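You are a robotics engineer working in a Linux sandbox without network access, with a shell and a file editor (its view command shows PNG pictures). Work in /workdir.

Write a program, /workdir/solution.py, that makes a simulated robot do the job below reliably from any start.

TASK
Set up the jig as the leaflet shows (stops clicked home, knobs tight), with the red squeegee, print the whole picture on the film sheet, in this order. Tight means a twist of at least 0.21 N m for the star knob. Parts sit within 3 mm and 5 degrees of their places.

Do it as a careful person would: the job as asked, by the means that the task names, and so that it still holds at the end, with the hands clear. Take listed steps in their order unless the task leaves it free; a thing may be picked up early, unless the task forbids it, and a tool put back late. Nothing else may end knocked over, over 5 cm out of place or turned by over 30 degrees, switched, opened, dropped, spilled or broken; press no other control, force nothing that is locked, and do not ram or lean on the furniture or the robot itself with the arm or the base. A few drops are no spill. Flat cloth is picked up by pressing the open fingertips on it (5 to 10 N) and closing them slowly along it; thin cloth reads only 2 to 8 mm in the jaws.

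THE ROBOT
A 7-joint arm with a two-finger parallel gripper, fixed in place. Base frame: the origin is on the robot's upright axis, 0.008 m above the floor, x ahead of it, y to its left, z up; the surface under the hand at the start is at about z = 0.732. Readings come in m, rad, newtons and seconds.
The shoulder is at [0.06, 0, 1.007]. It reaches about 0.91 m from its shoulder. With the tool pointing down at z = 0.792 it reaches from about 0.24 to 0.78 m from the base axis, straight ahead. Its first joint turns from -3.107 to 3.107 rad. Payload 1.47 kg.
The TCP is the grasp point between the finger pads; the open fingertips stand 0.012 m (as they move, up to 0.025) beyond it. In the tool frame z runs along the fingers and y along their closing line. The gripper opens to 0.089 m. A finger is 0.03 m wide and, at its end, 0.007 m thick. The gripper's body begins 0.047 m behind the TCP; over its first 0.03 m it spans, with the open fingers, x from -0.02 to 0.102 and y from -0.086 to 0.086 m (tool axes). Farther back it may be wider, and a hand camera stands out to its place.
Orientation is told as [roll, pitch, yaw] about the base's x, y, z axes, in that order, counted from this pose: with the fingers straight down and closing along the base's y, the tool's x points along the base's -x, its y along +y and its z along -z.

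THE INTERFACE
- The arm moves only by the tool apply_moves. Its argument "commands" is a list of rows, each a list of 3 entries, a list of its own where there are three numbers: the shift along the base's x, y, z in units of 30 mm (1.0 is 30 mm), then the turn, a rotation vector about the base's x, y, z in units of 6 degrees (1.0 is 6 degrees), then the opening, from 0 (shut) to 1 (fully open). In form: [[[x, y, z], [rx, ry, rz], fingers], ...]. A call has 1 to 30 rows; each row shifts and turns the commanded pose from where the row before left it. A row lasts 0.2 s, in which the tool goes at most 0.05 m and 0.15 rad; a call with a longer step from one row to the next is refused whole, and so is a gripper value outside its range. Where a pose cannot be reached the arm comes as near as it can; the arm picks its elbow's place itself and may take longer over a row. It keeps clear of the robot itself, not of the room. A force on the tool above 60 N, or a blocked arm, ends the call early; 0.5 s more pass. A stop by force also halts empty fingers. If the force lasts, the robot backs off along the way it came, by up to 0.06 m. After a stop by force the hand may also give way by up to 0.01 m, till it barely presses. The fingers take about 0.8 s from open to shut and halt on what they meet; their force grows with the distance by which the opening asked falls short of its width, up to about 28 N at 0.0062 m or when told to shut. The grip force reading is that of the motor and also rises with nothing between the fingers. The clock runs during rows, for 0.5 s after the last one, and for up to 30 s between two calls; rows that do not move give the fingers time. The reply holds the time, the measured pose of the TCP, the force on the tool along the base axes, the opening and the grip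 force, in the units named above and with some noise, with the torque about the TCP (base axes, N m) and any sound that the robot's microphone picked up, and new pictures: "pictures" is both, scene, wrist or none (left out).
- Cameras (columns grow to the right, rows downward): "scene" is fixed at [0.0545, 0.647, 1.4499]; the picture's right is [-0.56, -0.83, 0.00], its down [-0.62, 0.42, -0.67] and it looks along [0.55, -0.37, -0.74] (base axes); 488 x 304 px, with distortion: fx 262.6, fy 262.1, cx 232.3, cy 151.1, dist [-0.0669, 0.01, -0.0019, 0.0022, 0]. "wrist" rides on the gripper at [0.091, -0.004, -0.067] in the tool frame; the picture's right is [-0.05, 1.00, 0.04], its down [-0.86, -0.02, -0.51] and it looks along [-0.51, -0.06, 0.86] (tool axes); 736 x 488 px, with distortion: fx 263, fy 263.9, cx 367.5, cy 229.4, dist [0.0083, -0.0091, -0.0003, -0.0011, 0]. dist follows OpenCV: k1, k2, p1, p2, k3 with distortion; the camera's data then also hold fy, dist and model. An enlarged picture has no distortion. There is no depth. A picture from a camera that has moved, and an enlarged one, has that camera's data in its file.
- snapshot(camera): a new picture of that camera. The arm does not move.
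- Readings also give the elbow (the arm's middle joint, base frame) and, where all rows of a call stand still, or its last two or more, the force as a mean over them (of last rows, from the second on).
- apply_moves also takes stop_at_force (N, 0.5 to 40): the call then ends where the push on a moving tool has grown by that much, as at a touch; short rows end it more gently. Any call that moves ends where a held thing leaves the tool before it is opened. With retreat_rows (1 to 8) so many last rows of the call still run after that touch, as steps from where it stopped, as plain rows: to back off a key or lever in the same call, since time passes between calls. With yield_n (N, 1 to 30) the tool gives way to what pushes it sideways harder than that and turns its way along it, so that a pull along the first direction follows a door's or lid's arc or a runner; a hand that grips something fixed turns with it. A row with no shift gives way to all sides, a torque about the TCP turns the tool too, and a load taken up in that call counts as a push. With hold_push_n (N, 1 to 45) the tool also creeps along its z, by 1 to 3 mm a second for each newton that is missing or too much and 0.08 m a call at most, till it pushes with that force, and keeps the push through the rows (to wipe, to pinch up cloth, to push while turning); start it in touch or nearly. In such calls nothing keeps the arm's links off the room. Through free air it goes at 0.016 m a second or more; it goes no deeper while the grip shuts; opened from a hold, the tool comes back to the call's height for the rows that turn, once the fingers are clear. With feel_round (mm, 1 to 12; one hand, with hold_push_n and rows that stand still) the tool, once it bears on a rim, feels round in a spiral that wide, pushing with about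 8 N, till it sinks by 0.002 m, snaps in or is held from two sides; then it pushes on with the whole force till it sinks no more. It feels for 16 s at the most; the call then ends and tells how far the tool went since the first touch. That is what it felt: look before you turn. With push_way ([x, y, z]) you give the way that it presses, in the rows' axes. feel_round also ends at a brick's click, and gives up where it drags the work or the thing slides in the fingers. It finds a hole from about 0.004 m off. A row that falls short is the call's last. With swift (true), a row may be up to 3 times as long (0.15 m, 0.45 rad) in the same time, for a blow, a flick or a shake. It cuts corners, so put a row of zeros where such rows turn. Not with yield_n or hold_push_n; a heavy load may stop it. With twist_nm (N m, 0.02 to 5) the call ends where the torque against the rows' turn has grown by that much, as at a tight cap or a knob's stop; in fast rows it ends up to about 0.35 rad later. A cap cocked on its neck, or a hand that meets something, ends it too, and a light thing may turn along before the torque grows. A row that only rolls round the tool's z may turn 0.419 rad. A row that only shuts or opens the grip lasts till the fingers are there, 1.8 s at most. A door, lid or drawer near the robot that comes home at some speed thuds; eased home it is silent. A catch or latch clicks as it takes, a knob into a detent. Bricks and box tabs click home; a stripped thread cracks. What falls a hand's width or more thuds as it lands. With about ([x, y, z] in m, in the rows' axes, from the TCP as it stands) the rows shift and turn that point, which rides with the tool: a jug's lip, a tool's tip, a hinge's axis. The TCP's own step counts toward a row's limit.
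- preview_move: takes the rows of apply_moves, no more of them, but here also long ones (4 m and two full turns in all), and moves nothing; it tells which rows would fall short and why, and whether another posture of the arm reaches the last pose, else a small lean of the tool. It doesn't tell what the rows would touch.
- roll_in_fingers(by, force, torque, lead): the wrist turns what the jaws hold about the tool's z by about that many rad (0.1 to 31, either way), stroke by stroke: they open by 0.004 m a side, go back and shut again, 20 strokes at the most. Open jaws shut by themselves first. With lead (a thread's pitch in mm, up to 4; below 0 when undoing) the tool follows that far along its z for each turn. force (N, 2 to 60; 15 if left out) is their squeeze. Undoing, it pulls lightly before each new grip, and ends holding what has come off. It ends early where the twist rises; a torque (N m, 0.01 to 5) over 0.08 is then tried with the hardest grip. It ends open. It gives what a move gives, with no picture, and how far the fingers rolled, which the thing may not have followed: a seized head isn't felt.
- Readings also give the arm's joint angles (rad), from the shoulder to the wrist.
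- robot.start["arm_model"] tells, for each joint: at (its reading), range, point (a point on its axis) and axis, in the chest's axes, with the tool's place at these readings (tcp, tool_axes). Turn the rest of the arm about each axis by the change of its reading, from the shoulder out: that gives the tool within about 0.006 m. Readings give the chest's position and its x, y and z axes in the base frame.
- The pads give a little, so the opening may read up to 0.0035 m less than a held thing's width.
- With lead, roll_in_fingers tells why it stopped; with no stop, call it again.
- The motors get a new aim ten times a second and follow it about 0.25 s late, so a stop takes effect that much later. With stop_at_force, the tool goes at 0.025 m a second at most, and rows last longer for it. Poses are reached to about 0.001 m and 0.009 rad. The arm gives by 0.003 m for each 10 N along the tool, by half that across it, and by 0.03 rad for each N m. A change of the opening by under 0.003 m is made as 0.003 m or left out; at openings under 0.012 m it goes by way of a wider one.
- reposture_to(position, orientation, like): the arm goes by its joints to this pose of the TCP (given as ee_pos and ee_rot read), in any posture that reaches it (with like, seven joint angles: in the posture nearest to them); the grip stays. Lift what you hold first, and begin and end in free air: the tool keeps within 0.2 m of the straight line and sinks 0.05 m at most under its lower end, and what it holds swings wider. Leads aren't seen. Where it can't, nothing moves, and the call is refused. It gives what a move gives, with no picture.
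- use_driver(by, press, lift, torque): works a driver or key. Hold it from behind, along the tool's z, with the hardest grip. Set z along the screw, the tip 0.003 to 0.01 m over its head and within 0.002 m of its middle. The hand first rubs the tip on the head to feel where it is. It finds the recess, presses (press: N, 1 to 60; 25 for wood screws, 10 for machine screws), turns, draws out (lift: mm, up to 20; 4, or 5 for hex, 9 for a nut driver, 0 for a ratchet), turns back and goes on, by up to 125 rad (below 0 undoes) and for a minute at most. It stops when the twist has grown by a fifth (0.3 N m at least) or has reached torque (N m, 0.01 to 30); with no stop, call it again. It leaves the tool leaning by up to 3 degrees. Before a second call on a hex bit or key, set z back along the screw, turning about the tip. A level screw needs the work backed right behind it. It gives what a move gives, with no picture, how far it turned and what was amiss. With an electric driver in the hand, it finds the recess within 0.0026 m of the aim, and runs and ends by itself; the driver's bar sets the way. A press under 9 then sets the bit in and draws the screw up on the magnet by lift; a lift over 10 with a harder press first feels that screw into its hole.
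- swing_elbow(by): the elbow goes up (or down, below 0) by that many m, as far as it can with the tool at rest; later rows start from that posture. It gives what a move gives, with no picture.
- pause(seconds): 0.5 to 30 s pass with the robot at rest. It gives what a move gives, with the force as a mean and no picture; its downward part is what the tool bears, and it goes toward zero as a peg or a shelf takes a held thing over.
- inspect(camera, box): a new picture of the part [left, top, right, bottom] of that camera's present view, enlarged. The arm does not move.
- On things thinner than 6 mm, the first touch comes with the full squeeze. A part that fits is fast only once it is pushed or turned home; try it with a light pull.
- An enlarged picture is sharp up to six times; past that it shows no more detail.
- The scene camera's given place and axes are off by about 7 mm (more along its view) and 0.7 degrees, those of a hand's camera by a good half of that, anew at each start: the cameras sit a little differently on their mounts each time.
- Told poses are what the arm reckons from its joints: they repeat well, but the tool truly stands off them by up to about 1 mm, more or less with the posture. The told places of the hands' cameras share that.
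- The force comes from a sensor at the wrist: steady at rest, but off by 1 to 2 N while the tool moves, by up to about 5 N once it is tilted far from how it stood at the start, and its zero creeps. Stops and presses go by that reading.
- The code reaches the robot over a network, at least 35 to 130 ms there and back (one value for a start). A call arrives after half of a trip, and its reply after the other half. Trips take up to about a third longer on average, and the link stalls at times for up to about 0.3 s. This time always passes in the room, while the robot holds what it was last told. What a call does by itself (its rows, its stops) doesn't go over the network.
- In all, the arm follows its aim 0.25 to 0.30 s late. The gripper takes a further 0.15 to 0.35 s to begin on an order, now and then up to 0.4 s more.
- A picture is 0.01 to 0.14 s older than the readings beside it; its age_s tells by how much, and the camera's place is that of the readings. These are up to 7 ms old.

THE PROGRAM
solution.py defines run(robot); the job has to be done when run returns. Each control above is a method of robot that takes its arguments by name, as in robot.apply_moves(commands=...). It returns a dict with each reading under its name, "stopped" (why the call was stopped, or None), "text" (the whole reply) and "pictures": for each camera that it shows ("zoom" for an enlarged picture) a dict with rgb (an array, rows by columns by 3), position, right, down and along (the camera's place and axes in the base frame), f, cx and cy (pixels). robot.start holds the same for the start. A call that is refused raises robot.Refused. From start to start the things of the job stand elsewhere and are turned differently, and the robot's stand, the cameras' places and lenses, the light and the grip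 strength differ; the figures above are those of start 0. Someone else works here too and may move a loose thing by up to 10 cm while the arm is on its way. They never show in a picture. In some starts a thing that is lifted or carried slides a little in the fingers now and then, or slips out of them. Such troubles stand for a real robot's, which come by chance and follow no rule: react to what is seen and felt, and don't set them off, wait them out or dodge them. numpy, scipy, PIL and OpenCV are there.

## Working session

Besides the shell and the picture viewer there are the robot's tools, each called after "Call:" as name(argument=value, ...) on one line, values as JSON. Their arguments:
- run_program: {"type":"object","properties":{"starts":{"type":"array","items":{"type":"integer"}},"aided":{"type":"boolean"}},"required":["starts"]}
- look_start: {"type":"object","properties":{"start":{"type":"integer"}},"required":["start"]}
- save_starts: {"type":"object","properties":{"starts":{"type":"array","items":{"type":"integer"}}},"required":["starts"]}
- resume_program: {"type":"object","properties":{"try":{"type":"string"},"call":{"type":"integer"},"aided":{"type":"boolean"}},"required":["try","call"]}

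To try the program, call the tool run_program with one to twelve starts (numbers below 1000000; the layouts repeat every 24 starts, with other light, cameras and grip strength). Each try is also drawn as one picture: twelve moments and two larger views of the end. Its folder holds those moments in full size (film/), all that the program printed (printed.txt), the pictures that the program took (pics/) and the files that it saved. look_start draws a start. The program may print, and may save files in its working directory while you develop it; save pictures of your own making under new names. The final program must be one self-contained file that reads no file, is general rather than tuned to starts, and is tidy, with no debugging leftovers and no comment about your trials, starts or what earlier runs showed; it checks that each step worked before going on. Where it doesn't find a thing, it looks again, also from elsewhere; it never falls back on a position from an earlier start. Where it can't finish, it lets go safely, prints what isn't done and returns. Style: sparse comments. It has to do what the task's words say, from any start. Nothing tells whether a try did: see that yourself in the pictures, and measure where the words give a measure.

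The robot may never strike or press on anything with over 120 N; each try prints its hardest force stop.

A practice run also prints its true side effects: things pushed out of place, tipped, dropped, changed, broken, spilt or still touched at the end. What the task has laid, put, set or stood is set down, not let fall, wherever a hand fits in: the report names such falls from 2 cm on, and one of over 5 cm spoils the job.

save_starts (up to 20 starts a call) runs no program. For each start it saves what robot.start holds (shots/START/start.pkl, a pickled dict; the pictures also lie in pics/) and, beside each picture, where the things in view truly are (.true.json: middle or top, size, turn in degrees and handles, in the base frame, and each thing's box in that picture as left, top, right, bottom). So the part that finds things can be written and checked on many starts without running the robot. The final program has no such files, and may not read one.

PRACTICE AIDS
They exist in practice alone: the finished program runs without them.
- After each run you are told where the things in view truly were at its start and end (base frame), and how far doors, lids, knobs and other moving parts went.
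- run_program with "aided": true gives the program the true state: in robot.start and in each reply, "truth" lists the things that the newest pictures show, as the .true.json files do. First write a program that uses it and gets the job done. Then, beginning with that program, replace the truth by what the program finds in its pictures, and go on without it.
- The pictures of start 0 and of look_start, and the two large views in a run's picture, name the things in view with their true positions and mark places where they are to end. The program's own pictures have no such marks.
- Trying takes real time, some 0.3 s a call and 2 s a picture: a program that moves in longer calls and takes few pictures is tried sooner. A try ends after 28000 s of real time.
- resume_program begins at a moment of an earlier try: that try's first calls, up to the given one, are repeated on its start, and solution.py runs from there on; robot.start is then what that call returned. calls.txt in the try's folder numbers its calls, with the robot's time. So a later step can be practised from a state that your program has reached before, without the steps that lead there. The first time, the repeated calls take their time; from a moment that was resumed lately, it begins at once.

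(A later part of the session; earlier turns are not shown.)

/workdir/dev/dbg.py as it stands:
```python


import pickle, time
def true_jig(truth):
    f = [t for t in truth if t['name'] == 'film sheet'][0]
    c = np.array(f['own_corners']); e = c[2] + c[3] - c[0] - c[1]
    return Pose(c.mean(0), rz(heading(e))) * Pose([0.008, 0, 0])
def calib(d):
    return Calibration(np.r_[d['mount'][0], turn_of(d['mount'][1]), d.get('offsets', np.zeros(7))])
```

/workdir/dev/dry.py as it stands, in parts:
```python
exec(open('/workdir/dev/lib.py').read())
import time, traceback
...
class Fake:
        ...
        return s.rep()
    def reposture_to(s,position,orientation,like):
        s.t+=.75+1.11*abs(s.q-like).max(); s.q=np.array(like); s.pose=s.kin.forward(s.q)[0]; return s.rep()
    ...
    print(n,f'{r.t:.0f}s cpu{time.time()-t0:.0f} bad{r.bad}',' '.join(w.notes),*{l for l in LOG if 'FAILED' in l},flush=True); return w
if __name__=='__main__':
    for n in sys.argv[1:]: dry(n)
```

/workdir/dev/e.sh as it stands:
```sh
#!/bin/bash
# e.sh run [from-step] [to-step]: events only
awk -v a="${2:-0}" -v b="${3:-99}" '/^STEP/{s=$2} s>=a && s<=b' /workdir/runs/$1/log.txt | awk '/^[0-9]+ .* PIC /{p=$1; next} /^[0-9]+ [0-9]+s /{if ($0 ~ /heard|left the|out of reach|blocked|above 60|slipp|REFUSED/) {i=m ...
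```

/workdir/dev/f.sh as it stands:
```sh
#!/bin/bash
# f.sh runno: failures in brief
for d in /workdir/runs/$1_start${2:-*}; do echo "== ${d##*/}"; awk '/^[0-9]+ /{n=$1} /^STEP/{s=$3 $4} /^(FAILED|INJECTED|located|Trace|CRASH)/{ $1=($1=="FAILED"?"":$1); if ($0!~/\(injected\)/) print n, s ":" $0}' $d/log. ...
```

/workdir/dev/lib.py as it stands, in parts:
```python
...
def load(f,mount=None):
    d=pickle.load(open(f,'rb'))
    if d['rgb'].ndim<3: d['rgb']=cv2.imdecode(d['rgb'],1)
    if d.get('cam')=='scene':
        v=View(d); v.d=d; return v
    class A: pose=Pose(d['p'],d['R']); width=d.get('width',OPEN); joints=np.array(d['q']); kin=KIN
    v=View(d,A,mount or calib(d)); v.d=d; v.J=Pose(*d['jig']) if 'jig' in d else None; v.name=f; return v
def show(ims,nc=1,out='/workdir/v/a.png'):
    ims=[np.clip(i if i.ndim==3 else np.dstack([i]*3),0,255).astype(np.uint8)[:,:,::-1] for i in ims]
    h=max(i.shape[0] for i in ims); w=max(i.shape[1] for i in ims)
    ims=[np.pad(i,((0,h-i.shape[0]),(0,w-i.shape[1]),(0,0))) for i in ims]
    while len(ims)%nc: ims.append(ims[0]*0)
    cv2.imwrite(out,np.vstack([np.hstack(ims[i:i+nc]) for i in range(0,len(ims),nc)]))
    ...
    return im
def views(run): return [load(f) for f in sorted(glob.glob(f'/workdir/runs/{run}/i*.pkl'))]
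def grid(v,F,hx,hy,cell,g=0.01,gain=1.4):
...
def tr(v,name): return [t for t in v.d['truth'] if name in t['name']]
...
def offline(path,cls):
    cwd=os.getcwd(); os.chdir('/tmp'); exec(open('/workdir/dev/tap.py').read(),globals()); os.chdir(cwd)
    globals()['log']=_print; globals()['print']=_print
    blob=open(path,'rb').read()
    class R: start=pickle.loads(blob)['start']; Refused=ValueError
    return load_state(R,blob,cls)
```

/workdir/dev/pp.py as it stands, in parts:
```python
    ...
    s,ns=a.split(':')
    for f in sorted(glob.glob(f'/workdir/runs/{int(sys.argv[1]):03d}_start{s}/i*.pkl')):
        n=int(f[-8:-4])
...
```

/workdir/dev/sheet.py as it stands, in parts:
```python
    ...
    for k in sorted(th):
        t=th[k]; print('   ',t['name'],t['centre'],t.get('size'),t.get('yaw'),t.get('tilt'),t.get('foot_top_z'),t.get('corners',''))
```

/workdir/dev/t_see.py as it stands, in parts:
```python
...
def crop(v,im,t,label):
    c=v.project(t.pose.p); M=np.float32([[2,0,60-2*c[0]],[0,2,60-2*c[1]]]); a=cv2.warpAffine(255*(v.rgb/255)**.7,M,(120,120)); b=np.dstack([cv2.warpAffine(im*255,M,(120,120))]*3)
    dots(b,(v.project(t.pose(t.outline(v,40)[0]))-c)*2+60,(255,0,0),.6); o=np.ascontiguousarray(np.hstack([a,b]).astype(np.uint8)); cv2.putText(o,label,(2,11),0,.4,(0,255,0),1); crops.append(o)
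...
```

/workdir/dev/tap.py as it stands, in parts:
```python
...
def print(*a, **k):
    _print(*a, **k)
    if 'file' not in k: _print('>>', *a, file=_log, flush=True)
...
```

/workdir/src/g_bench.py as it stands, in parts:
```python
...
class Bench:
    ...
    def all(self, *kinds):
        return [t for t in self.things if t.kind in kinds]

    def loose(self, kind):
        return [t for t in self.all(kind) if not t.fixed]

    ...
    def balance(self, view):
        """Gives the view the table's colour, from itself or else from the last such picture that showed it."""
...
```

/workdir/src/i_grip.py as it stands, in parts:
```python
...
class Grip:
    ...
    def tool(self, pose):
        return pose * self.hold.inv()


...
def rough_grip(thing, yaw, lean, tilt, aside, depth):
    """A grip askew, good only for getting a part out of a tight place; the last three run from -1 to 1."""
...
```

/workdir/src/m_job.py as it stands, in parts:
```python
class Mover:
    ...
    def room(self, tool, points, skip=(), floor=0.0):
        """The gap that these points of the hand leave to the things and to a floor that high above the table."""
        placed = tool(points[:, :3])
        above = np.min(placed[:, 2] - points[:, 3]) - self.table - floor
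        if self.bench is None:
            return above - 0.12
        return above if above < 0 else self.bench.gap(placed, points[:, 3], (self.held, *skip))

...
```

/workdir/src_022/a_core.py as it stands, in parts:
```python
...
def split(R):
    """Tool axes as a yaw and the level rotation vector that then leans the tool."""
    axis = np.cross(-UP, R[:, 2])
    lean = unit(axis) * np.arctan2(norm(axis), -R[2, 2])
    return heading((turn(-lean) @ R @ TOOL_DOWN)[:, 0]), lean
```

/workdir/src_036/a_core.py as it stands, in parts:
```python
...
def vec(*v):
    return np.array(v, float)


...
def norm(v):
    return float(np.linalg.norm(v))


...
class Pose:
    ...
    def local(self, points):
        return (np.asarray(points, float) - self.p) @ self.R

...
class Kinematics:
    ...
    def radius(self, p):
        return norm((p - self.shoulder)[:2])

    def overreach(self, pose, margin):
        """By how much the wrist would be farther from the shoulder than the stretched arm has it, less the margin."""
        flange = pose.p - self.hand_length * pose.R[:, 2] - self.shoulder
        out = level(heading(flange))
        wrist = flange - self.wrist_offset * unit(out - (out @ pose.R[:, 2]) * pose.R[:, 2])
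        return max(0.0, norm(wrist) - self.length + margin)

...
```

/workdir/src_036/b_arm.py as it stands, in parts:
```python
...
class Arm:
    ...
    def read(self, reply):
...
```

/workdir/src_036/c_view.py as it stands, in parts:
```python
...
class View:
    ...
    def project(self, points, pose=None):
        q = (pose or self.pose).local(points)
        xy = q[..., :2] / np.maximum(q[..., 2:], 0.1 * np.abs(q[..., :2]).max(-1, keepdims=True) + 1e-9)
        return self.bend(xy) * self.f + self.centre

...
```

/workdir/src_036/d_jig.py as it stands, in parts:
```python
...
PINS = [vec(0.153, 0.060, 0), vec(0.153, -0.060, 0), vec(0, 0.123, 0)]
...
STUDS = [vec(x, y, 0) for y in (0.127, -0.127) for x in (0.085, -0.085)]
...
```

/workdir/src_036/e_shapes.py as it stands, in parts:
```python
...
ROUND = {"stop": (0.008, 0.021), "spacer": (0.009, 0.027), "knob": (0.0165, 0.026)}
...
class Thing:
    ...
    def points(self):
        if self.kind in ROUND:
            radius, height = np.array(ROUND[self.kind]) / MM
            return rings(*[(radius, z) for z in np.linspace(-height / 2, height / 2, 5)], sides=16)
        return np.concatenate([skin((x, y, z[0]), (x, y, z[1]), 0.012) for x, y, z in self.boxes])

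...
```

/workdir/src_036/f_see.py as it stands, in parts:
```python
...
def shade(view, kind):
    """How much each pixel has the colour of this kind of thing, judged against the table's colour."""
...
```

```bash
cd /workdir && cat > dev/crop.py <<'E'
exec(open('/workdir/dev/lib.py').read())
# crop.py runno start:from-to:kind[:k] ... : best wrist view of the k-th odd (not at start pose / not home) thing of that kind
def best_view(run,a,b,kind,near=None):
    best=None
    for f in sorted(glob.glob(f'{run}/i*.pkl')):
        if a<=int(f[-8:-4])<=b:
            d=pickle.load(open(f,'rb'))
            if d['kind']!='wrist': continue
            J=Pose(*d['jig'])
            for t in d['truth']:
                if not t['name'].endswith(kind): continue
                q=J.local(t['centre'])
                if min(norm((q-h)[:2]) for h in PINS+STUDS+[vec(0,.127,0),vec(0,-.127,0)])<.004 or near is not None and norm(q[:2]-near)>.02: continue
                c=norm((np.array(t['centre'])-d['position'])*(1,1,.3))
                if best is None or c<best[0]: best=(c,f,t,q)
    return best
if __name__=='__main__':
    ims=[];sh=[]
    for arg in sys.argv[2:]:
        s,r,kind,*xy=arg.split(':'); run=f'/workdir/runs/{int(sys.argv[1]):03d}_start{s}'; a,b=map(int,r.split('-'))
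        c,f,t,q=best_view(run,a,b,kind,np.array(xy,float)/1000 if xy else None); w=offline(sorted(glob.glob(run+'/s*.state'))[0],Job); v=w.bench.balance(load(f)); px=v.project(t['centre']); h=50 if kind in ROUND else 170
        print(arg,f[-8:-4],(q*1000).round(),t['tilt'],t.get('foot_top_z'))
        cut=lambda im: cv2.resize(cv2.getRectSubPix(im.astype(np.float32),(2*h,2*h),tuple(px)),(360,360),interpolation=cv2.INTER_CUBIC)
        ims.append(255*(cut(v.rgb).clip(0)/255)**.75); sh.append(cut(shade(v,kind))*255)
    show(ims+sh,len(ims))
E
cat > dev/tr.py <<'E'
exec(open('/workdir/dev/lib.py').read())
# tr.py run kind from to: distinct true places
seen=[]
for f in sorted(glob.glob(f'/workdir/runs/{sys.argv[1]}/i*.pkl')):
    if int(sys.argv[3])<=int(f[-8:-4])<=int(sys.argv[4]):
        d=pickle.load(open(f,'rb')); J=Pose(*d['jig'])
        for t in d['truth']:
            q=J.local(t['centre'])*1000
            if t['name'].endswith(sys.argv[2]) and all(norm(q-p)>3 for p in seen): seen.append(q); print(f[-8:-4],q.round(),t['tilt'],end='; ')
print()
E
python3 dev/tr.py 036_start20 stop 190 520; python3 dev/tr.py 036_start20 spacer 622 700;  python3 dev/tr.py 036_start20 spacer 860 1100; python3 dev/tr.py 036_start20 knob 1250 1600; python3 dev/tr.py 036_start21 knob 721 1000
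```

```text
0190 [141. -72.   7.] 88; 0190 [153. -61.   9.] 0; 0190 [153.  59.   9.] 0; 
0625 [-111. -438.   -6.] 0; 0625 [-110. -332.   -6.] 0; 0625 [-129. -304.   -6.] 0; 0625 [106.   1.  17.] 0; 
0863 [-111. -438.   -6.] 0; 0863 [-123. -328.  -11.] 90; 0863 [ 85. 127.  12.] 180; 0863 [106.   1.  17.] 0; 0894 [-121. -300.   -6.] 180; 1087 [  84. -129.   12.] 0; 1087 [-85. 125.  12.] 180; 1087 [ -86. -127.   12.] 0; 
1253 [ 85. 126.  48.] 0; 1253 [ 102. -340.   -5.] 90; 1253 [71. 23. 16.] 180; 1288 [-85. 126.  48.] 0; 1346 [-42.  -4.  18.] 90; 1386 [   4. -251.   -5.] 90; 1424 [  84. -128.   54.] 0; 1442 [  84. -128.   48.] 0; 
0724 [ 85. 126.  49.] 0; 0724 [-13.  54.  18.] 180; 0724 [-125. -568.   -4.] 0; 0724 [-172.  -49.   -4.] 0; 0754 [  49. -247.   -4.] 67; 0824 [ -4. -16.  18.] 180; 0855 [   5. -251.   -4.] 180; 
```

```bash
cd /workdir && python3 dev/crop.py 036 20:190-260:stop:141:-72 20:625-700:spacer:106:1 20:1253-1320:knob:71:23 20:1500-1600:knob:102:-340 21:754-800:knob:49:-247; cp v/a.png v/b.png; python3 dev/crop.py 036 21:900-1000:knob:-13:54 21:855-1000:knob:5:-251 22:440-520:spacer 23:600-660:bar:30:-180; dev/e.sh 036_start21 13 13 130 | sed -n '1,32p'
```

```text
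20:190-260:stop:141:-72 0193 [141. -72.   7.] 88 [0.759, 0.781]
20:625-700:spacer:106:1 0625 [106.   1.  17.] 0 [0.766, 0.793]
20:1253-1320:knob:71:23 1276 [71. 23. 16.] 180 [0.766, 0.792]
20:1500-1600:knob:102:-340 1539 [ 102. -340.   -5.] 90 [0.737, 0.78]
21:754-800:knob:49:-247 0783 [  49. -247.   -4.] 67 [0.728, 0.778]
21:900-1000:knob:-13:54 0930 [-13.  54.  18.] 180 [0.762, 0.788]
21:855-1000:knob:5:-251 0988 [   5. -251.   -4.] 180 [0.74, 0.766]
22:440-520:spacer 0461 [ 208. -248.   -9.] 90 [0.733, 0.756]
23:600-660:bar:30:-180 0609 [  43. -182.  -13.] 180 [0.731, 0.74]
 STEP 13 knob 2
714 fit knob 0.96 1.0 [-0.3 -0.3 0. ] 0.0 T jig [0. -1.5 1. ] tilt 0
hole 1.0427 TRUE-way 0.00
718 fit knob 0.95 0.84 [-0.2 0.5 0. ] 0.01 T jig [-0.2 -2. 1. ] tilt 0
INJECTED knob 4 20
strayed 1.5630
718 FAILED fit_knob the arm did not arrive (the held thing left the tool (injected))
 new knob [-14. 55. 34.] 0.74 -1.0
sits knob 0.01 0.0036 T jig [72.3 -69.1 -38. ] tilt 180
739 fit knob 0.28 1.0 [0.1 -0.1 0. ] 0.01 T jig [0.8 -0. 1.5] tilt 180
744 fit knob 0.96 1.0 [-0.5 -0.2 0. ] 0.0 T jig [-0.5 -0.4 1. ] tilt 0
hole 1.0185 TRUE-way 0.00
748 fit knob 0.87 1.0 [0.2 -0.4 0. ] 0.0 T jig [-0.3 0. 1. ] tilt 0
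INJECTED knob 7 10
748 FAILED fit_knob the arm did not arrive (the held thing left the tool (injected))
 new knob [48. -246. 13.] 0.68 -1.0
sits knob 0.01 0.0093 T jig [64.9 -66.4 -38. ] tilt 180
784 fit knob 0.3 1.0 [2. 2.5 0. ] 0.01 T jig [-2.7 -1.2 1. ] tilt 67
788 fit knob 0.33 1.0 [2.7 1.9 0. ] 0.01 T jig [-2.8 -0.3 1. ] tilt 67
792 fit knob 0.58 0.99 [-0.3 0. 0. ] 0.0 T jig [-0.4 0.1 1. ] tilt 0
796 fit knob 0.43 1.0 [-0.2 0.9 0. ] 0.02 T jig [-0.6 -3.4 1.5] tilt 180
 new knob [-171. -49. 13.] 0.76 1.0
 new knob [-16. 55. 34.] 0.87 1.0
803 fit knob 0.4 1.0 [0.1 0.6 0. ] 0.0 T jig [-0.1 -0.5 1.5] tilt 180
803 FAILED fit_knob no knob is clearly seen
sits knob 0.01 0.0037 T jig [72.4 -69.1 -38. ] tilt 180
814 fit knob 0.71 1.0 [0.3 -0.5 0. ] 0.0 T jig [-0.2 0.3 1. ] tilt 0
hole 1.0141 TRUE-way 0.00
818 fit knob 0.66 0.83 [0.1 0.1 0. ] 0.0 T jig [-0.4 0.3 1. ] tilt 0
INJECTED knob 0 7
818 FAILED fit_knob the arm did not arrive (the held thing left the tool (injected))
 new knob [-5. -15. 34.] 0.68 -1.0
```

View /workdir/v/b.png

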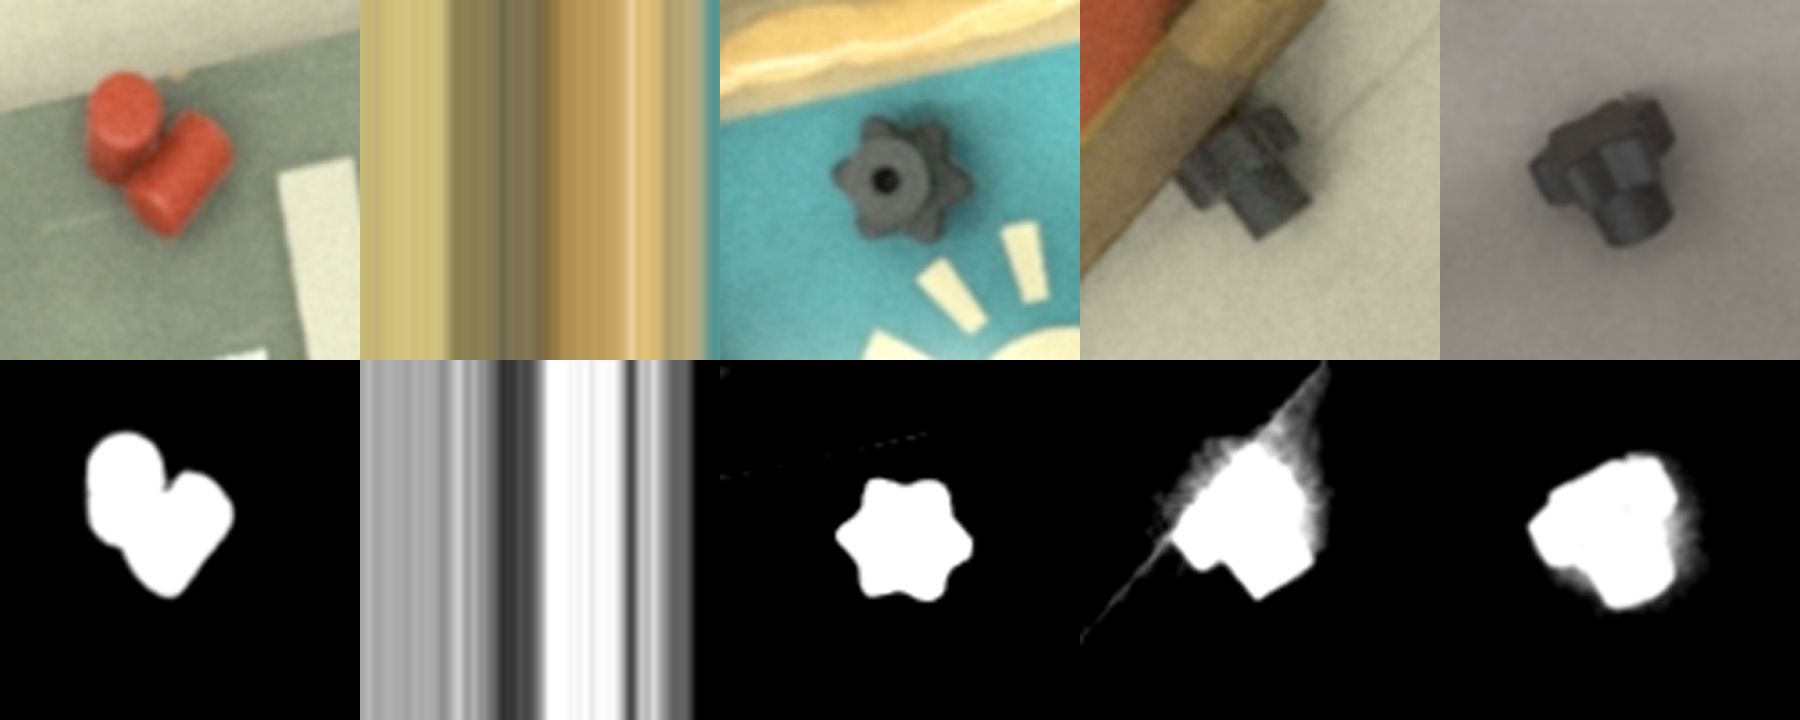

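View /workdir/v/a.png

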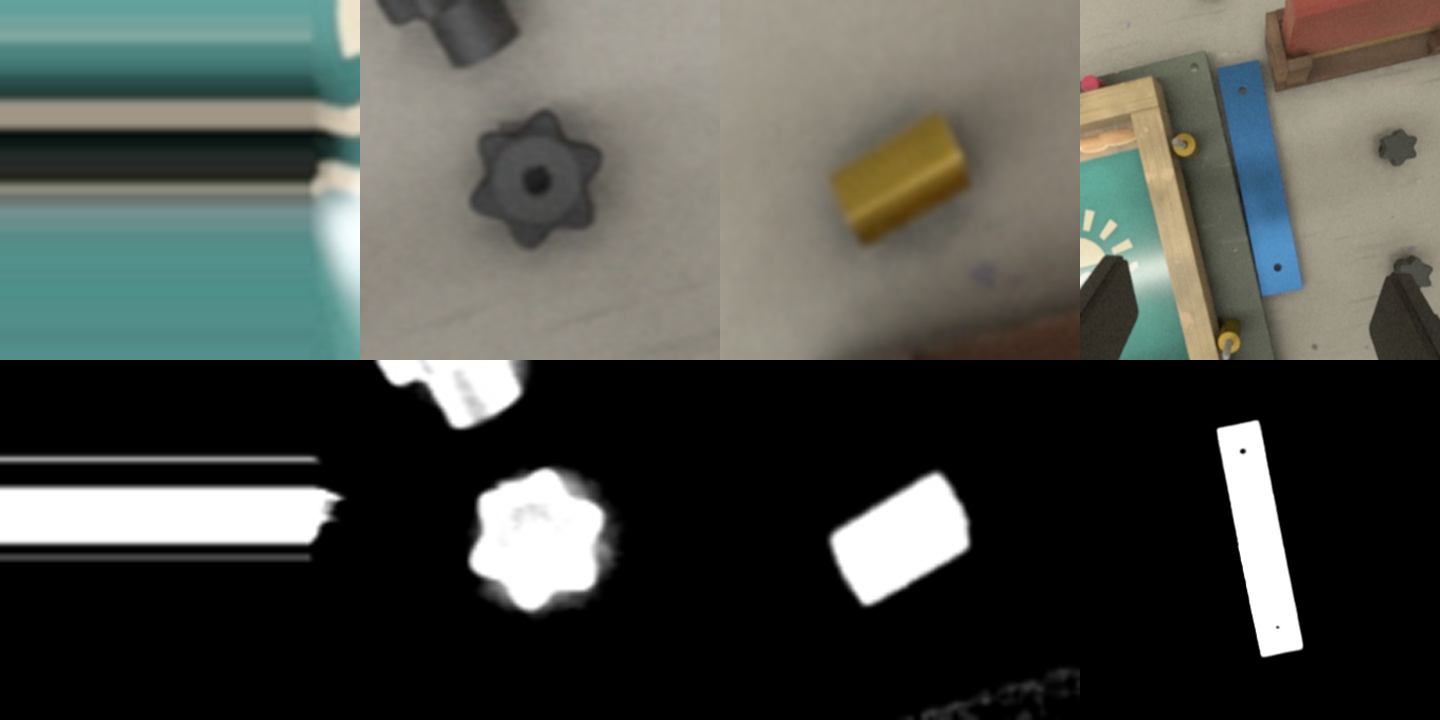

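```bash
cd /workdir; dev/e.sh 036_start21 13 13 130 | sed -n '33,52p'; cat > /tmp/t.py <<'E'
exec(open('/workdir/dev/lib.py').read())
import time
w=offline('/workdir/runs/036_start22/s8.state',Job); B=w.bench; t=B.loose('spacer')[0]
print(w.jig.local(t.pose.p), t.pose.R[:,2]@w.jig.R, w.kin.radius(t.pose.p), w.jig.local(w.kin.shoulder), w.jig.local(B.all('leaflet')[0].pose(B.all('leaflet')[0].corners)).round(3)[[1,3]])
for tl in (1,3):
  for seed in range(3):
    def bad(x):
        g=rough_grip(t,*x); tool=g.tool(t.pose); return -min(w.room(tool,w.hand.points(g.width+.007),[t]),.005)+w.kin.overreach(tool,.01)
    t0=time.time(); r=differential_evolution(bad,[(-np.pi,np.pi),(-.8,1.1),(-tl,tl),(-1,1),(-1,1)],maxiter=40,popsize=12,polish=False,seed=seed); print(tl,r.x.round(2),round(r.fun,4),round(time.time()-t0,1))
E
python3 /tmp/t.py
```

```text
sits knob 0.01 0.0037 T jig [72.2 -69.1 -38. ] tilt 180
839 fit knob 0.99 1.0 [-0. -0.4 0. ] 0.0 T jig [0.6 -0.4 1.5] tilt 180
hole 0.0554 TRUE-way 0.00
843 fit knob 0.99 1.0 [-0.5 -1. 0. ] 0.0 T jig [1.7 0. 1.5] tilt 180
856 fit knob 0.87 1.0 [-0.1 -0.3 0. ] 0.0 T jig [0. -0.7 1. ] tilt 180
860 fit knob 0.73 1.0 [-0. -0.2 0. ] 0.01 T jig [0.2 -0.6 1. ] tilt 180
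873 fit knob 0.87 1.0 [-0.1 -0.3 0. ] 0.0 T jig [-0.2 -0.4 1. ] tilt 180
877 fit knob 0.7 1.0 [-0.2 -0.4 0. ] 0.01 T jig [0.2 -0.2 1. ] tilt 180
890 fit knob 0.89 1.0 [-0.1 -0.3 0. ] 0.0 T jig [0.9 -0.7 1. ] tilt 180
894 fit knob 0.73 1.0 [0. -0.2 0. ] 0.01 T jig [1.1 -0.5 1. ] tilt 180
894 FAILED fit_knob no way to take the knob
sits knob 0.0 0.0053 T jig [67.8 -69.1 -38. ] tilt 180
914 fit knob 0.88 1.0 [-0.2 -0.3 0. ] 0.01 T jig [0.9 -0.7 1. ] tilt 180
918 fit knob 0.71 1.0 [-0.1 -0.4 0. ] 0.01 T jig [1.3 -0.5 1. ] tilt 180
931 fit knob 0.88 1.0 [-0.1 -0.3 0. ] 0.01 T jig [0. -0.4 1. ] tilt 180
935 fit knob 0.72 1.0 [0.1 -0.5 0. ] 0.01 T jig [0.3 -0. 1. ] tilt 180
948 fit knob 0.88 1.0 [-0.1 -0.3 0. ] 0.0 T jig [0.2 -0.8 1. ] tilt 180
952 fit knob 0.72 1.0 [-0. -0.2 0. ] 0.01 T jig [0.3 -0.7 1. ] tilt 180
965 fit knob 0.88 1.0 [-0.1 -0.3 0. ] 0.01 T jig [0.2 -0.9 1. ] tilt 180
969 fit knob 0.72 1.0 [0.1 -0.2 0. ] 0.01 T jig [0.3 -0.7 1. ] tilt 180
[ 0.2071 -0.2485 -0.009 ] [-0.2378  0.9713  0.    ] 0.7626872207987363 [-0.5301 -0.0529  0.2526] [[ 0.326 -0.178 -0.02 ]
 [ 0.255  0.272 -0.02 ]]
1 [ 0.79 -0.31 -0.44  0.42  0.99] 0.0 6.7
1 [-2.05  0.42 -0.52 -0.55  0.88] 0.0 6.3
1 [-2.52  0.72  0.63 -0.54  0.66] 0.0 6.7
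3 [ 2.76  0.4  -0.75 -0.23  0.19] 0.0 4.1
3 [-2.36  0.64 -0.92  0.18 -0.59] 0.0 3.8
3 [ 3.12  0.99  0.81 -0.53 -0.19] 0.0 4.6
```

```bash
cd /workdir && wc -l src/*.py && cat dev/build.sh && ls dev runs | head -120
```

```text
  164 src/a_core.py
   91 src/b_arm.py
  135 src/c_view.py
   96 src/d_jig.py
  129 src/e_shapes.py
  164 src/f_see.py
  241 src/g_bench.py
   54 src/h_hand.py
   81 src/i_grip.py
   24 src/k_eye.py
  314 src/m_job.py
  196 src/n_handle.py
  231 src/p_job.py
 1920 total
#!/bin/bash
# build.sh [extra file]: debug build
cd /workdir
(for f in src/*.py; do cat $f; echo; echo; done; cat dev/dbg.py dev/tap.py $@) > solution.py
python3 -m py_compile solution.py
dev:
_x.py
base0.py
build.sh
c.sh
cache.py
crop.py
dbg.py
dist.py
dry.py
e.sh
f.sh
feas.py
full.py
inj.py
l.sh
lib.py
m.py
mk.py
moved.py
p.py
post.py
pp.py
sheet.py
slides.py
sub.py
t_see.py
tap.py
tr.py
x1.py
x2.py
x3.py
x_collect.py
x_hand.py

runs:
002_start1
004_start0
005_start0
007_start0
007_start3
007_start9
008_start1
008_start10
008_start2
008_start4
008_start5
008_start6
008_start7
008_start8
009_start0
010_start0
011_start0
012_start0
013_start0
014_start0
015_start0
016_start0
017_start0
018_start0
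019_start0
020_start0
020_start1
020_start2
021_start0
022_start0
022_start1
022_start10
022_start11
022_start2
022_start3
022_start4
022_start5
022_start6
022_start7
022_start8
022_start9
023_start0
024_start0
024_start1
024_start10
024_start11
024_start2
024_start3
024_start4
024_start5
024_start6
024_start7
024_start8
024_start9
025_start6
026_start6
027_start0
027_start2
027_start4
027_start6
028_start2
029_start2
030_start2
031_start2
032_start2
033_start2
034_start2
035_start12
035_start13
035_start14
035_start15
035_start16
035_start17
035_start18
035_start19
036_start20
036_start21
036_start22
036_start23
```

```bash
cd /workdir && cat src/a_core.py src/b_arm.py src/c_view.py
```

```text
"""Sets up the screen printing jig and prints the picture on the film sheet."""
import itertools

import cv2
import numpy as np
from scipy import ndimage
from scipy.optimize import differential_evolution, least_squares, minimize
from scipy.spatial.transform import Rotation

MM = 0.001
UP = np.array([0.0, 0.0, 1.0])
TOOL_DOWN = np.diag([-1.0, 1.0, -1.0])
OPEN = 0.0888


class Failed(Exception):
    """A step did not work; it may be tried again."""


def vec(*v):
    return np.array(v, float)


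def unit(v):
    return v / np.maximum(np.linalg.norm(v, axis=-1, keepdims=True), 1e-12)


def norm(v):
    return float(np.linalg.norm(v))


def wrap(a, period=2 * np.pi):
    return (a + period / 2) % period - period / 2


def turn(v):
    return Rotation.from_rotvec(v).as_matrix()


def turn_of(R):
    return Rotation.from_matrix(R).as_rotvec()


def rz(a):
    return turn([0, 0, a])


def heading(v):
    return float(np.arctan2(v[1], v[0]))


def level(a):
    return vec(np.cos(a), np.sin(a), 0)


def tool_axes(yaw, lean=0.0):
    """Fingers down, the camera looking toward yaw; a positive lean swings the hand away from its camera side."""
    return rz(yaw) @ turn([0, lean, 0]) @ TOOL_DOWN


def tip_reach(width):
    """How far the fingertips stand beyond the TCP at this opening."""
    return np.sqrt(0.055 ** 2 - (width / 2 - 0.0089) ** 2) - 0.030


class Pose:
    def __init__(self, p=(0, 0, 0), R=None):
        self.p = np.array(p, float)
        self.R = np.eye(3) if R is None else np.array(R, float)

    def __call__(self, points):
        return np.asarray(points, float) @ self.R.T + self.p

    def __mul__(self, other):
        return Pose(self(other.p), self.R @ other.R)

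    def local(self, points):
        return (np.asarray(points, float) - self.p) @ self.R

    def inv(self):
        return Pose(-self.p @ self.R, self.R.T)

    def shifted(self, d):
        return Pose(self.p + d, self.R)

    def raised(self, h):
        return self.shifted(h * UP)

    @property
    def yaw(self):
        return heading(self.R[:, 0])


class Kinematics:
    def __init__(self, start):
        model = start["arm_model"]
        chest = Pose(start["chest position"], np.array(start["chest axes"]).T)
        self.at = np.array(model["at"])
        self.range = np.array(model["range"])
        self.range[1, 0] = -0.8  # Farther back, the elbow comes near to the robot's own frame.
        self.points = chest(model["point"])
        self.axes = unit(np.array(model["axis"]) @ chest.R.T)
        self.tool = chest * Pose(model["tcp"], np.array(model["tool_axes"]).T)
        self.shoulder = self.points[1]
        wrist = self.wrist(self.points, self.axes)
        self.length = sum(norm(np.cross(end - self.points[3], self.axes[3])) for end in (self.shoulder, wrist))
        self.hand_length, self.wrist_offset = -self.tool.local(wrist)[2], norm(self.tool.local(wrist)[:2])

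    @staticmethod
    def wrist(points, axes):
        return points[4] + axes[4] * ((points[5] - points[4]) @ axes[4])

    def forward(self, q):
        turns = Rotation.from_rotvec(self.axes * (q - self.at)[:, None]).as_matrix()
        R, t = np.eye(3), np.zeros(3)
        points, axes = np.empty((7, 3)), np.empty((7, 3))
        for i in range(7):
            points[i], axes[i] = R @ self.points[i] + t, R @ self.axes[i]
            R = R @ turns[i]
            t = points[i] - R @ self.points[i]
        return Pose(t, R) * self.tool, points, axes

    def bearing(self, p):
        return heading(p - self.shoulder)

    def radius(self, p):
        return norm((p - self.shoulder)[:2])

    def overreach(self, pose, margin):
        """By how much the wrist would be farther from the shoulder than the stretched arm has it, less the margin."""
        flange = pose.p - self.hand_length * pose.R[:, 2] - self.shoulder
        out = level(heading(flange))
        wrist = flange - self.wrist_offset * unit(out - (out @ pose.R[:, 2]) * pose.R[:, 2])
        return max(0.0, norm(wrist) - self.length + margin)

    def drawn_in(self, pose):
        return pose.shifted(-1.1 * self.overreach(pose, 0.005) * level(self.bearing(pose.p)))

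    def solve(self, pose, margin=0.12, near=None):
        """Joint angles that reach the pose with room to spare, with the elbow up or near to given ones, or None."""
        bearing = self.bearing(pose.p - 0.247 * pose.R[:, 2])
        q = vec(bearing, 0.2, 0, 1.7, 0, 1.2, wrap(bearing - tool_yaw(pose.R) + np.pi)) if near is None else near.copy()
        free = [0, 1, 3, 4, 5, 6]
        for _ in range(25):
            tool, points, axes = self.forward(q)
            error = np.r_[pose.p - tool.p, 0.3 * turn_of(pose.R @ tool.R.T)]
            if norm(error) < 1e-4:
                break
            J = np.c_[np.cross(axes, tool.p - points), 0.3 * axes].T[:, free]
            step = np.linalg.solve(J.T @ J + 1e-5 * np.eye(6), J.T @ error)
            q[free] += step * min(1.0, 0.5 / np.abs(step).max())
        else:
            return None
        if near is not None:
            return np.clip(q, self.range[:, 0] + margin, self.range[:, 1] - margin)
        q[6] = wrap(q[6])
        inside = np.all(q > self.range[:, 0] + margin) and np.all(q < self.range[:, 1] - margin)
        return q if inside else None


def tool_yaw(R):
    """The yaw that is left once the tool is turned the shortest way to point down."""
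    axis = np.cross(R[:, 2], -UP)
    return heading((turn(unit(axis) * np.arctan2(norm(axis), -R[2, 2])) @ R @ TOOL_DOWN)[:, 0])
OUT_OF_REACH = "out of reach"


class Arm:
    def __init__(self, robot):
        self.robot = robot
        self.kin = Kinematics(robot.start)
        self.heard = []
        self.read(robot.start)
        self.aim = self.pose
        self.opening = OPEN

    def read(self, reply):
        self.reply = reply
        self.pose = Pose(reply["ee_pos"], Rotation.from_euler("xyz", reply["ee_rot"]).as_matrix() @ TOOL_DOWN)
        self.width = reply["grip_width"]
        self.force = np.array(reply["force"])
        self.torque = np.array(reply["ft_torque"])
        self.joints = np.array(reply["joint angles"])
        self.heard += [line for line in reply["text"].splitlines() if line.startswith("heard")]
        return reply

    def row(self, a, b):
        return [((b.p - a.p) / 0.03).tolist(), (np.degrees(turn_of(b.R @ a.R.T)) / 6).tolist(),
                float(np.clip(self.opening / OPEN, 0, 1))]

    def follow(self, path, rest=0, **options):
        """Runs through the poses, one a row. Returns why the arm stopped early, or None."""
        path = list(path) + [path[-1]] * rest
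        for i in range(0, len(path), 30):
            part = path[i:i + 30]
            rows = [self.row(a, b) for a, b in zip([self.aim] + part, part)]
            self.read(self.robot.apply_moves(commands=rows, **options))
            self.aim = part[-1]
            if self.reply["stopped"] or OUT_OF_REACH in self.reply["text"]:
                self.aim = self.pose
                return self.reply["stopped"] or OUT_OF_REACH
        return None

    @staticmethod
    def line(a, b, step=0.04, swing=0.13):
        spin = turn_of(b.R @ a.R.T)
        n = int(max(norm(b.p - a.p) / step, norm(spin) / swing)) + 1
        return [Pose(a.p + s * (b.p - a.p), turn(s * spin) @ a.R) for s in np.arange(1, n + 1) / n]

    def move(self, goal, step=0.04, swing=0.13, rest=0, **options):
        return self.follow(self.line(self.aim, goal, step, swing), rest, **options)

    def height_over(self, pose):
        return self.pose.p[2] - pose.p[2]

    def catch_up(self):
        """Takes the aim anew if it has drifted, as it does while the tool keeps a push. Call it at rest in free air."""
        drifted = norm(self.pose.p - self.aim.p) > 0.0018 or norm(turn_of(self.pose.R @ self.aim.R.T)) > 0.012
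        if drifted:
            self.aim = self.pose
        return drifted

    def rise(self, height):
        self.move(self.aim.raised(height), 0.015, rest=2)
        self.catch_up()

    def push(self, force, **options):
        return self.follow([self.aim] * 3, hold_push_n=force, push_way=[0, 0, -1], **options)

    def screw(self, angle, **options):
        """Turns what stands between the fingers. Returns why it stopped, or None."""
        self.read(self.robot.roll_in_fingers(by=angle, lead=float(np.sign(angle)), **options))
        self.aim, self.opening = self.pose, self.width
        return self.reply["stopped"]

    def jaws(self, opening):
        self.opening = opening
        self.follow([self.aim])

    def glide(self, q):
        """Goes to these joint angles, in stages that are nearly straight. Returns why it stopped, or None."""
        first = self.joints
        path = [self.kin.forward(step)[0] for step in np.linspace(first, q, 9)]
        bulge = max(norm(pose.p - point) for pose, point in zip(path, np.linspace(path[0].p, path[-1].p, 9)))
        sag = min(path[0].p[2], path[-1].p[2]) - min(pose.p[2] for pose in path)
        if bulge > 0.08 or sag > 0.025:
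            return self.glide((first + q) / 2) or self.glide(q)
        angles = Rotation.from_matrix(path[-1].R @ TOOL_DOWN).as_euler("xyz")
        try:
            self.read(self.robot.reposture_to(position=path[-1].p.tolist(), orientation=angles.tolist(), like=q.tolist()))
        except self.robot.Refused:
            return self.follow([pose for a, b in zip([self.aim] + path[1:], path[1:]) for pose in self.line(a, b, 0.03, 0.1)], 1)
        self.aim = self.pose if self.reply["stopped"] else path[-1]
        log('strayed', np.abs(self.joints - q).max()) if np.abs(self.joints - q).max() > 0.3 else 0
        return self.reply["stopped"]
def box_corners(x, y, z):
    return np.array(list(itertools.product(x, y, z)), float)


def hand_pieces(width):
    """The fingers and their links as convex pieces in the tool frame."""
    tip, h = tip_reach(width), width / 2
    pieces = []
    for s in (-1, 1):
        pieces.append(np.r_[box_corners((-0.015, 0.015), (s * h, s * (h + 0.007)), [tip]),
                            box_corners((-0.016, 0.016), (s * h, s * (h + 0.014)), [tip - 0.042])])
        pieces.append(np.r_[box_corners((-0.016, 0.016), (s * (h + 0.002), s * (h + 0.018)), [tip - 0.038]),
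                            box_corners((-0.018, 0.018), (s * (h + 0.002), s * (h + 0.040)), [tip - 0.062]),
                            box_corners((-0.018, 0.018), (s * 0.012, s * 0.055), [-0.095])])
    return pieces


class Calibration:
    """How far the hand's camera is off its told place, and the joints are off their readings."""

    def __init__(self, x=np.zeros(13)):
        self.mount, self.offsets = Pose(x[:3], turn(x[3:6])), x[6:]

    def tool_error(self, view):
        points, axes = view.joints
        R = turn(self.offsets @ axes)
        return Pose(view.tool.p + self.offsets @ np.cross(axes, view.tool.p - points) - R @ view.tool.p, R)

    def camera(self, view):
        return self.tool_error(view) * view.told * self.mount


class View:
    """A picture with its camera, which may ride on the arm."""

    def __init__(self, picture, arm=None, calibration=Calibration()):
        self.rgb = np.asarray(picture["rgb"], np.float32)
        self.size = vec(*self.rgb.shape[1::-1])
        u, _, vt = np.linalg.svd(np.c_[picture["right"], picture["down"], picture["along"]])
        self.told = Pose(picture["position"], u @ vt)
        self.f = vec(picture["f"], picture.get("fy", picture["f"]))
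        self.centre = vec(picture["cx"], picture["cy"])
        self.dist = np.array(picture.get("dist", np.zeros(5)), float)
        self.pose, self.clear = self.told, np.ones(self.rgb.shape[:2], np.uint8)
        if arm:
            self.tool, self.width, self.joints = arm.pose, arm.width, arm.kin.forward(arm.joints)[1:]
            self.correct(calibration)

    def correct(self, calibration):
        self.pose = calibration.camera(self)
        self.clear[:] = 1
        for piece in hand_pieces(self.width) + [box_corners((-0.02, 0.022), (-0.04, 0.04), (-0.045, -0.08))]:
            hull = cv2.convexHull(np.round(self.project(self.tool(piece))).astype(np.int32))
            cv2.fillConvexPoly(self.clear, hull, 0)
            cv2.polylines(self.clear, [hull], True, 0, int(self.f[0] * 0.02) + 3)

    def bend(self, xy):
        k1, k2, p1, p2, k3 = self.dist
        x, y = xy[..., 0], xy[..., 1]
        r2 = np.minimum(x * x + y * y, 1.3 * np.sum((self.size / 2 / self.f) ** 2))
        k = 1 + r2 * (k1 + r2 * (k2 + r2 * k3))
        return np.stack([x * k + 2 * p1 * x * y + p2 * (r2 + 2 * x * x),
                         y * k + p1 * (r2 + 2 * y * y) + 2 * p2 * x * y], -1)

    def project(self, points, pose=None):
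        q = (pose or self.pose).local(points)
        xy = q[..., :2] / np.maximum(q[..., 2:], 0.1 * np.abs(q[..., :2]).max(-1, keepdims=True) + 1e-9)
        return self.bend(xy) * self.f + self.centre

    def rays(self, pixels):
        seen = (np.asarray(pixels, float) - self.centre) / self.f
        xy = seen.copy()
        for _ in range(12):
            xy += 0.8 * (seen - self.bend(xy))
        return unit(np.concatenate([xy, np.ones_like(xy[..., :1])], -1) @ self.pose.R.T)

    def on_level(self, pixels, z):
        rays = self.rays(pixels)
        return self.pose.p + rays * ((z - self.pose.p[2]) / np.minimum(rays[..., 2:], -1e-3))

    @staticmethod
    def sample(image, pixels, how=cv2.INTER_LINEAR):
        flat = pixels.reshape(-1, 2).astype(np.float32)
        grid = np.resize(flat, (len(flat) // 512 + 1, 512, 2))
        out = cv2.remap(image, grid, None, how, borderMode=cv2.BORDER_REPLICATE)
        return out.reshape(-1, *image.shape[2:])[:len(flat)].reshape(*pixels.shape[:-1], *image.shape[2:])

    def shows(self, pixels, margin=2):
        inside = np.all((pixels >= margin) & (pixels <= self.size - 1 - margin), -1)
        return inside & (self.sample(self.clear, pixels, cv2.INTER_NEAREST) > 0)

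    def plan(self, frame, xs, ys, image=None):
        """The picture laid flat on the frame's xy plane, indexed [x, y], and where it is valid."""
        x, y = np.meshgrid(xs, ys, indexing="ij")
        pixels = self.project(frame(np.stack([x, y, 0 * x], -1)))
        return self.sample(self.rgb if image is None else image, pixels), self.shows(pixels)

    def find_edges(self, image, pixels, normals, reach):
        """Along each normal, the place within reach where the image drops most steeply, and by how much."""
        step = max(0.5, reach / 40)
        offsets = np.arange(-int(reach / step) - 4, int(reach / step) + 5) * step
        spots = pixels[:, None] + normals[:, None] * offsets[:, None]
        slope = -ndimage.gaussian_filter1d(self.sample(image, spots), 1.6, axis=1, order=1, mode="nearest") / step
        best = 3 + slope[:, 3:-3].argmax(1)
        a, b, c = (slope[np.arange(len(best)), best + k] for k in (-1, 0, 1))
        shift = offsets[best] + step * np.clip(0.5 * (a - c) / np.minimum(a - 2 * b + c, -1e-9), -1, 1)
        found = pixels + normals * shift[:, None]
        good = self.shows(pixels) & self.shows(found, 4) & (b >= a) & (b >= c)
        return found, np.where(good, b, 0.0)

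    def edge_normals(self, points, tangents, outward):
        pixels = self.project(points)
        along = unit(self.project(points + 1e-4 * tangents) - pixels)
        normals = np.c_[along[:, 1], -along[:, 0]]
        return pixels, normals * np.sign(np.sum(normals * (self.project(points + 1e-4 * outward) - pixels), 1))[:, None]


def rectangle_edges(x, y, z, gap=0.004, trim=0.005):
    """Points along a level rectangle's sides, with their tangents and outward directions."""
    corners = np.array([(x[0], y[0], z), (x[1], y[0], z), (x[1], y[1], z), (x[0], y[1], z)], float)
    rows = []
    for a, b in zip(corners, np.roll(corners, -1, 0)):
        t = unit(b - a)
        for s in np.linspace(trim, norm(b - a) - trim, max(3, int(norm(b - a) / gap))):
            rows.append((a + s * t, t, np.cross(t, UP)))
    return np.array(rows)


def robust_fit(misses, x, scale, priors=0):
    """Least squares that heeds outliers little; the last few residuals are priors and keep their weight."""
    for widen in (6, 2, 1):
        weight = 1 / np.hypot(1, misses(x) / (scale * widen))
        weight[len(weight) - priors:] = 1
        x = least_squares(lambda v: misses(v) * weight, x, x_scale="jac", max_nfev=4).x
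    return x
```

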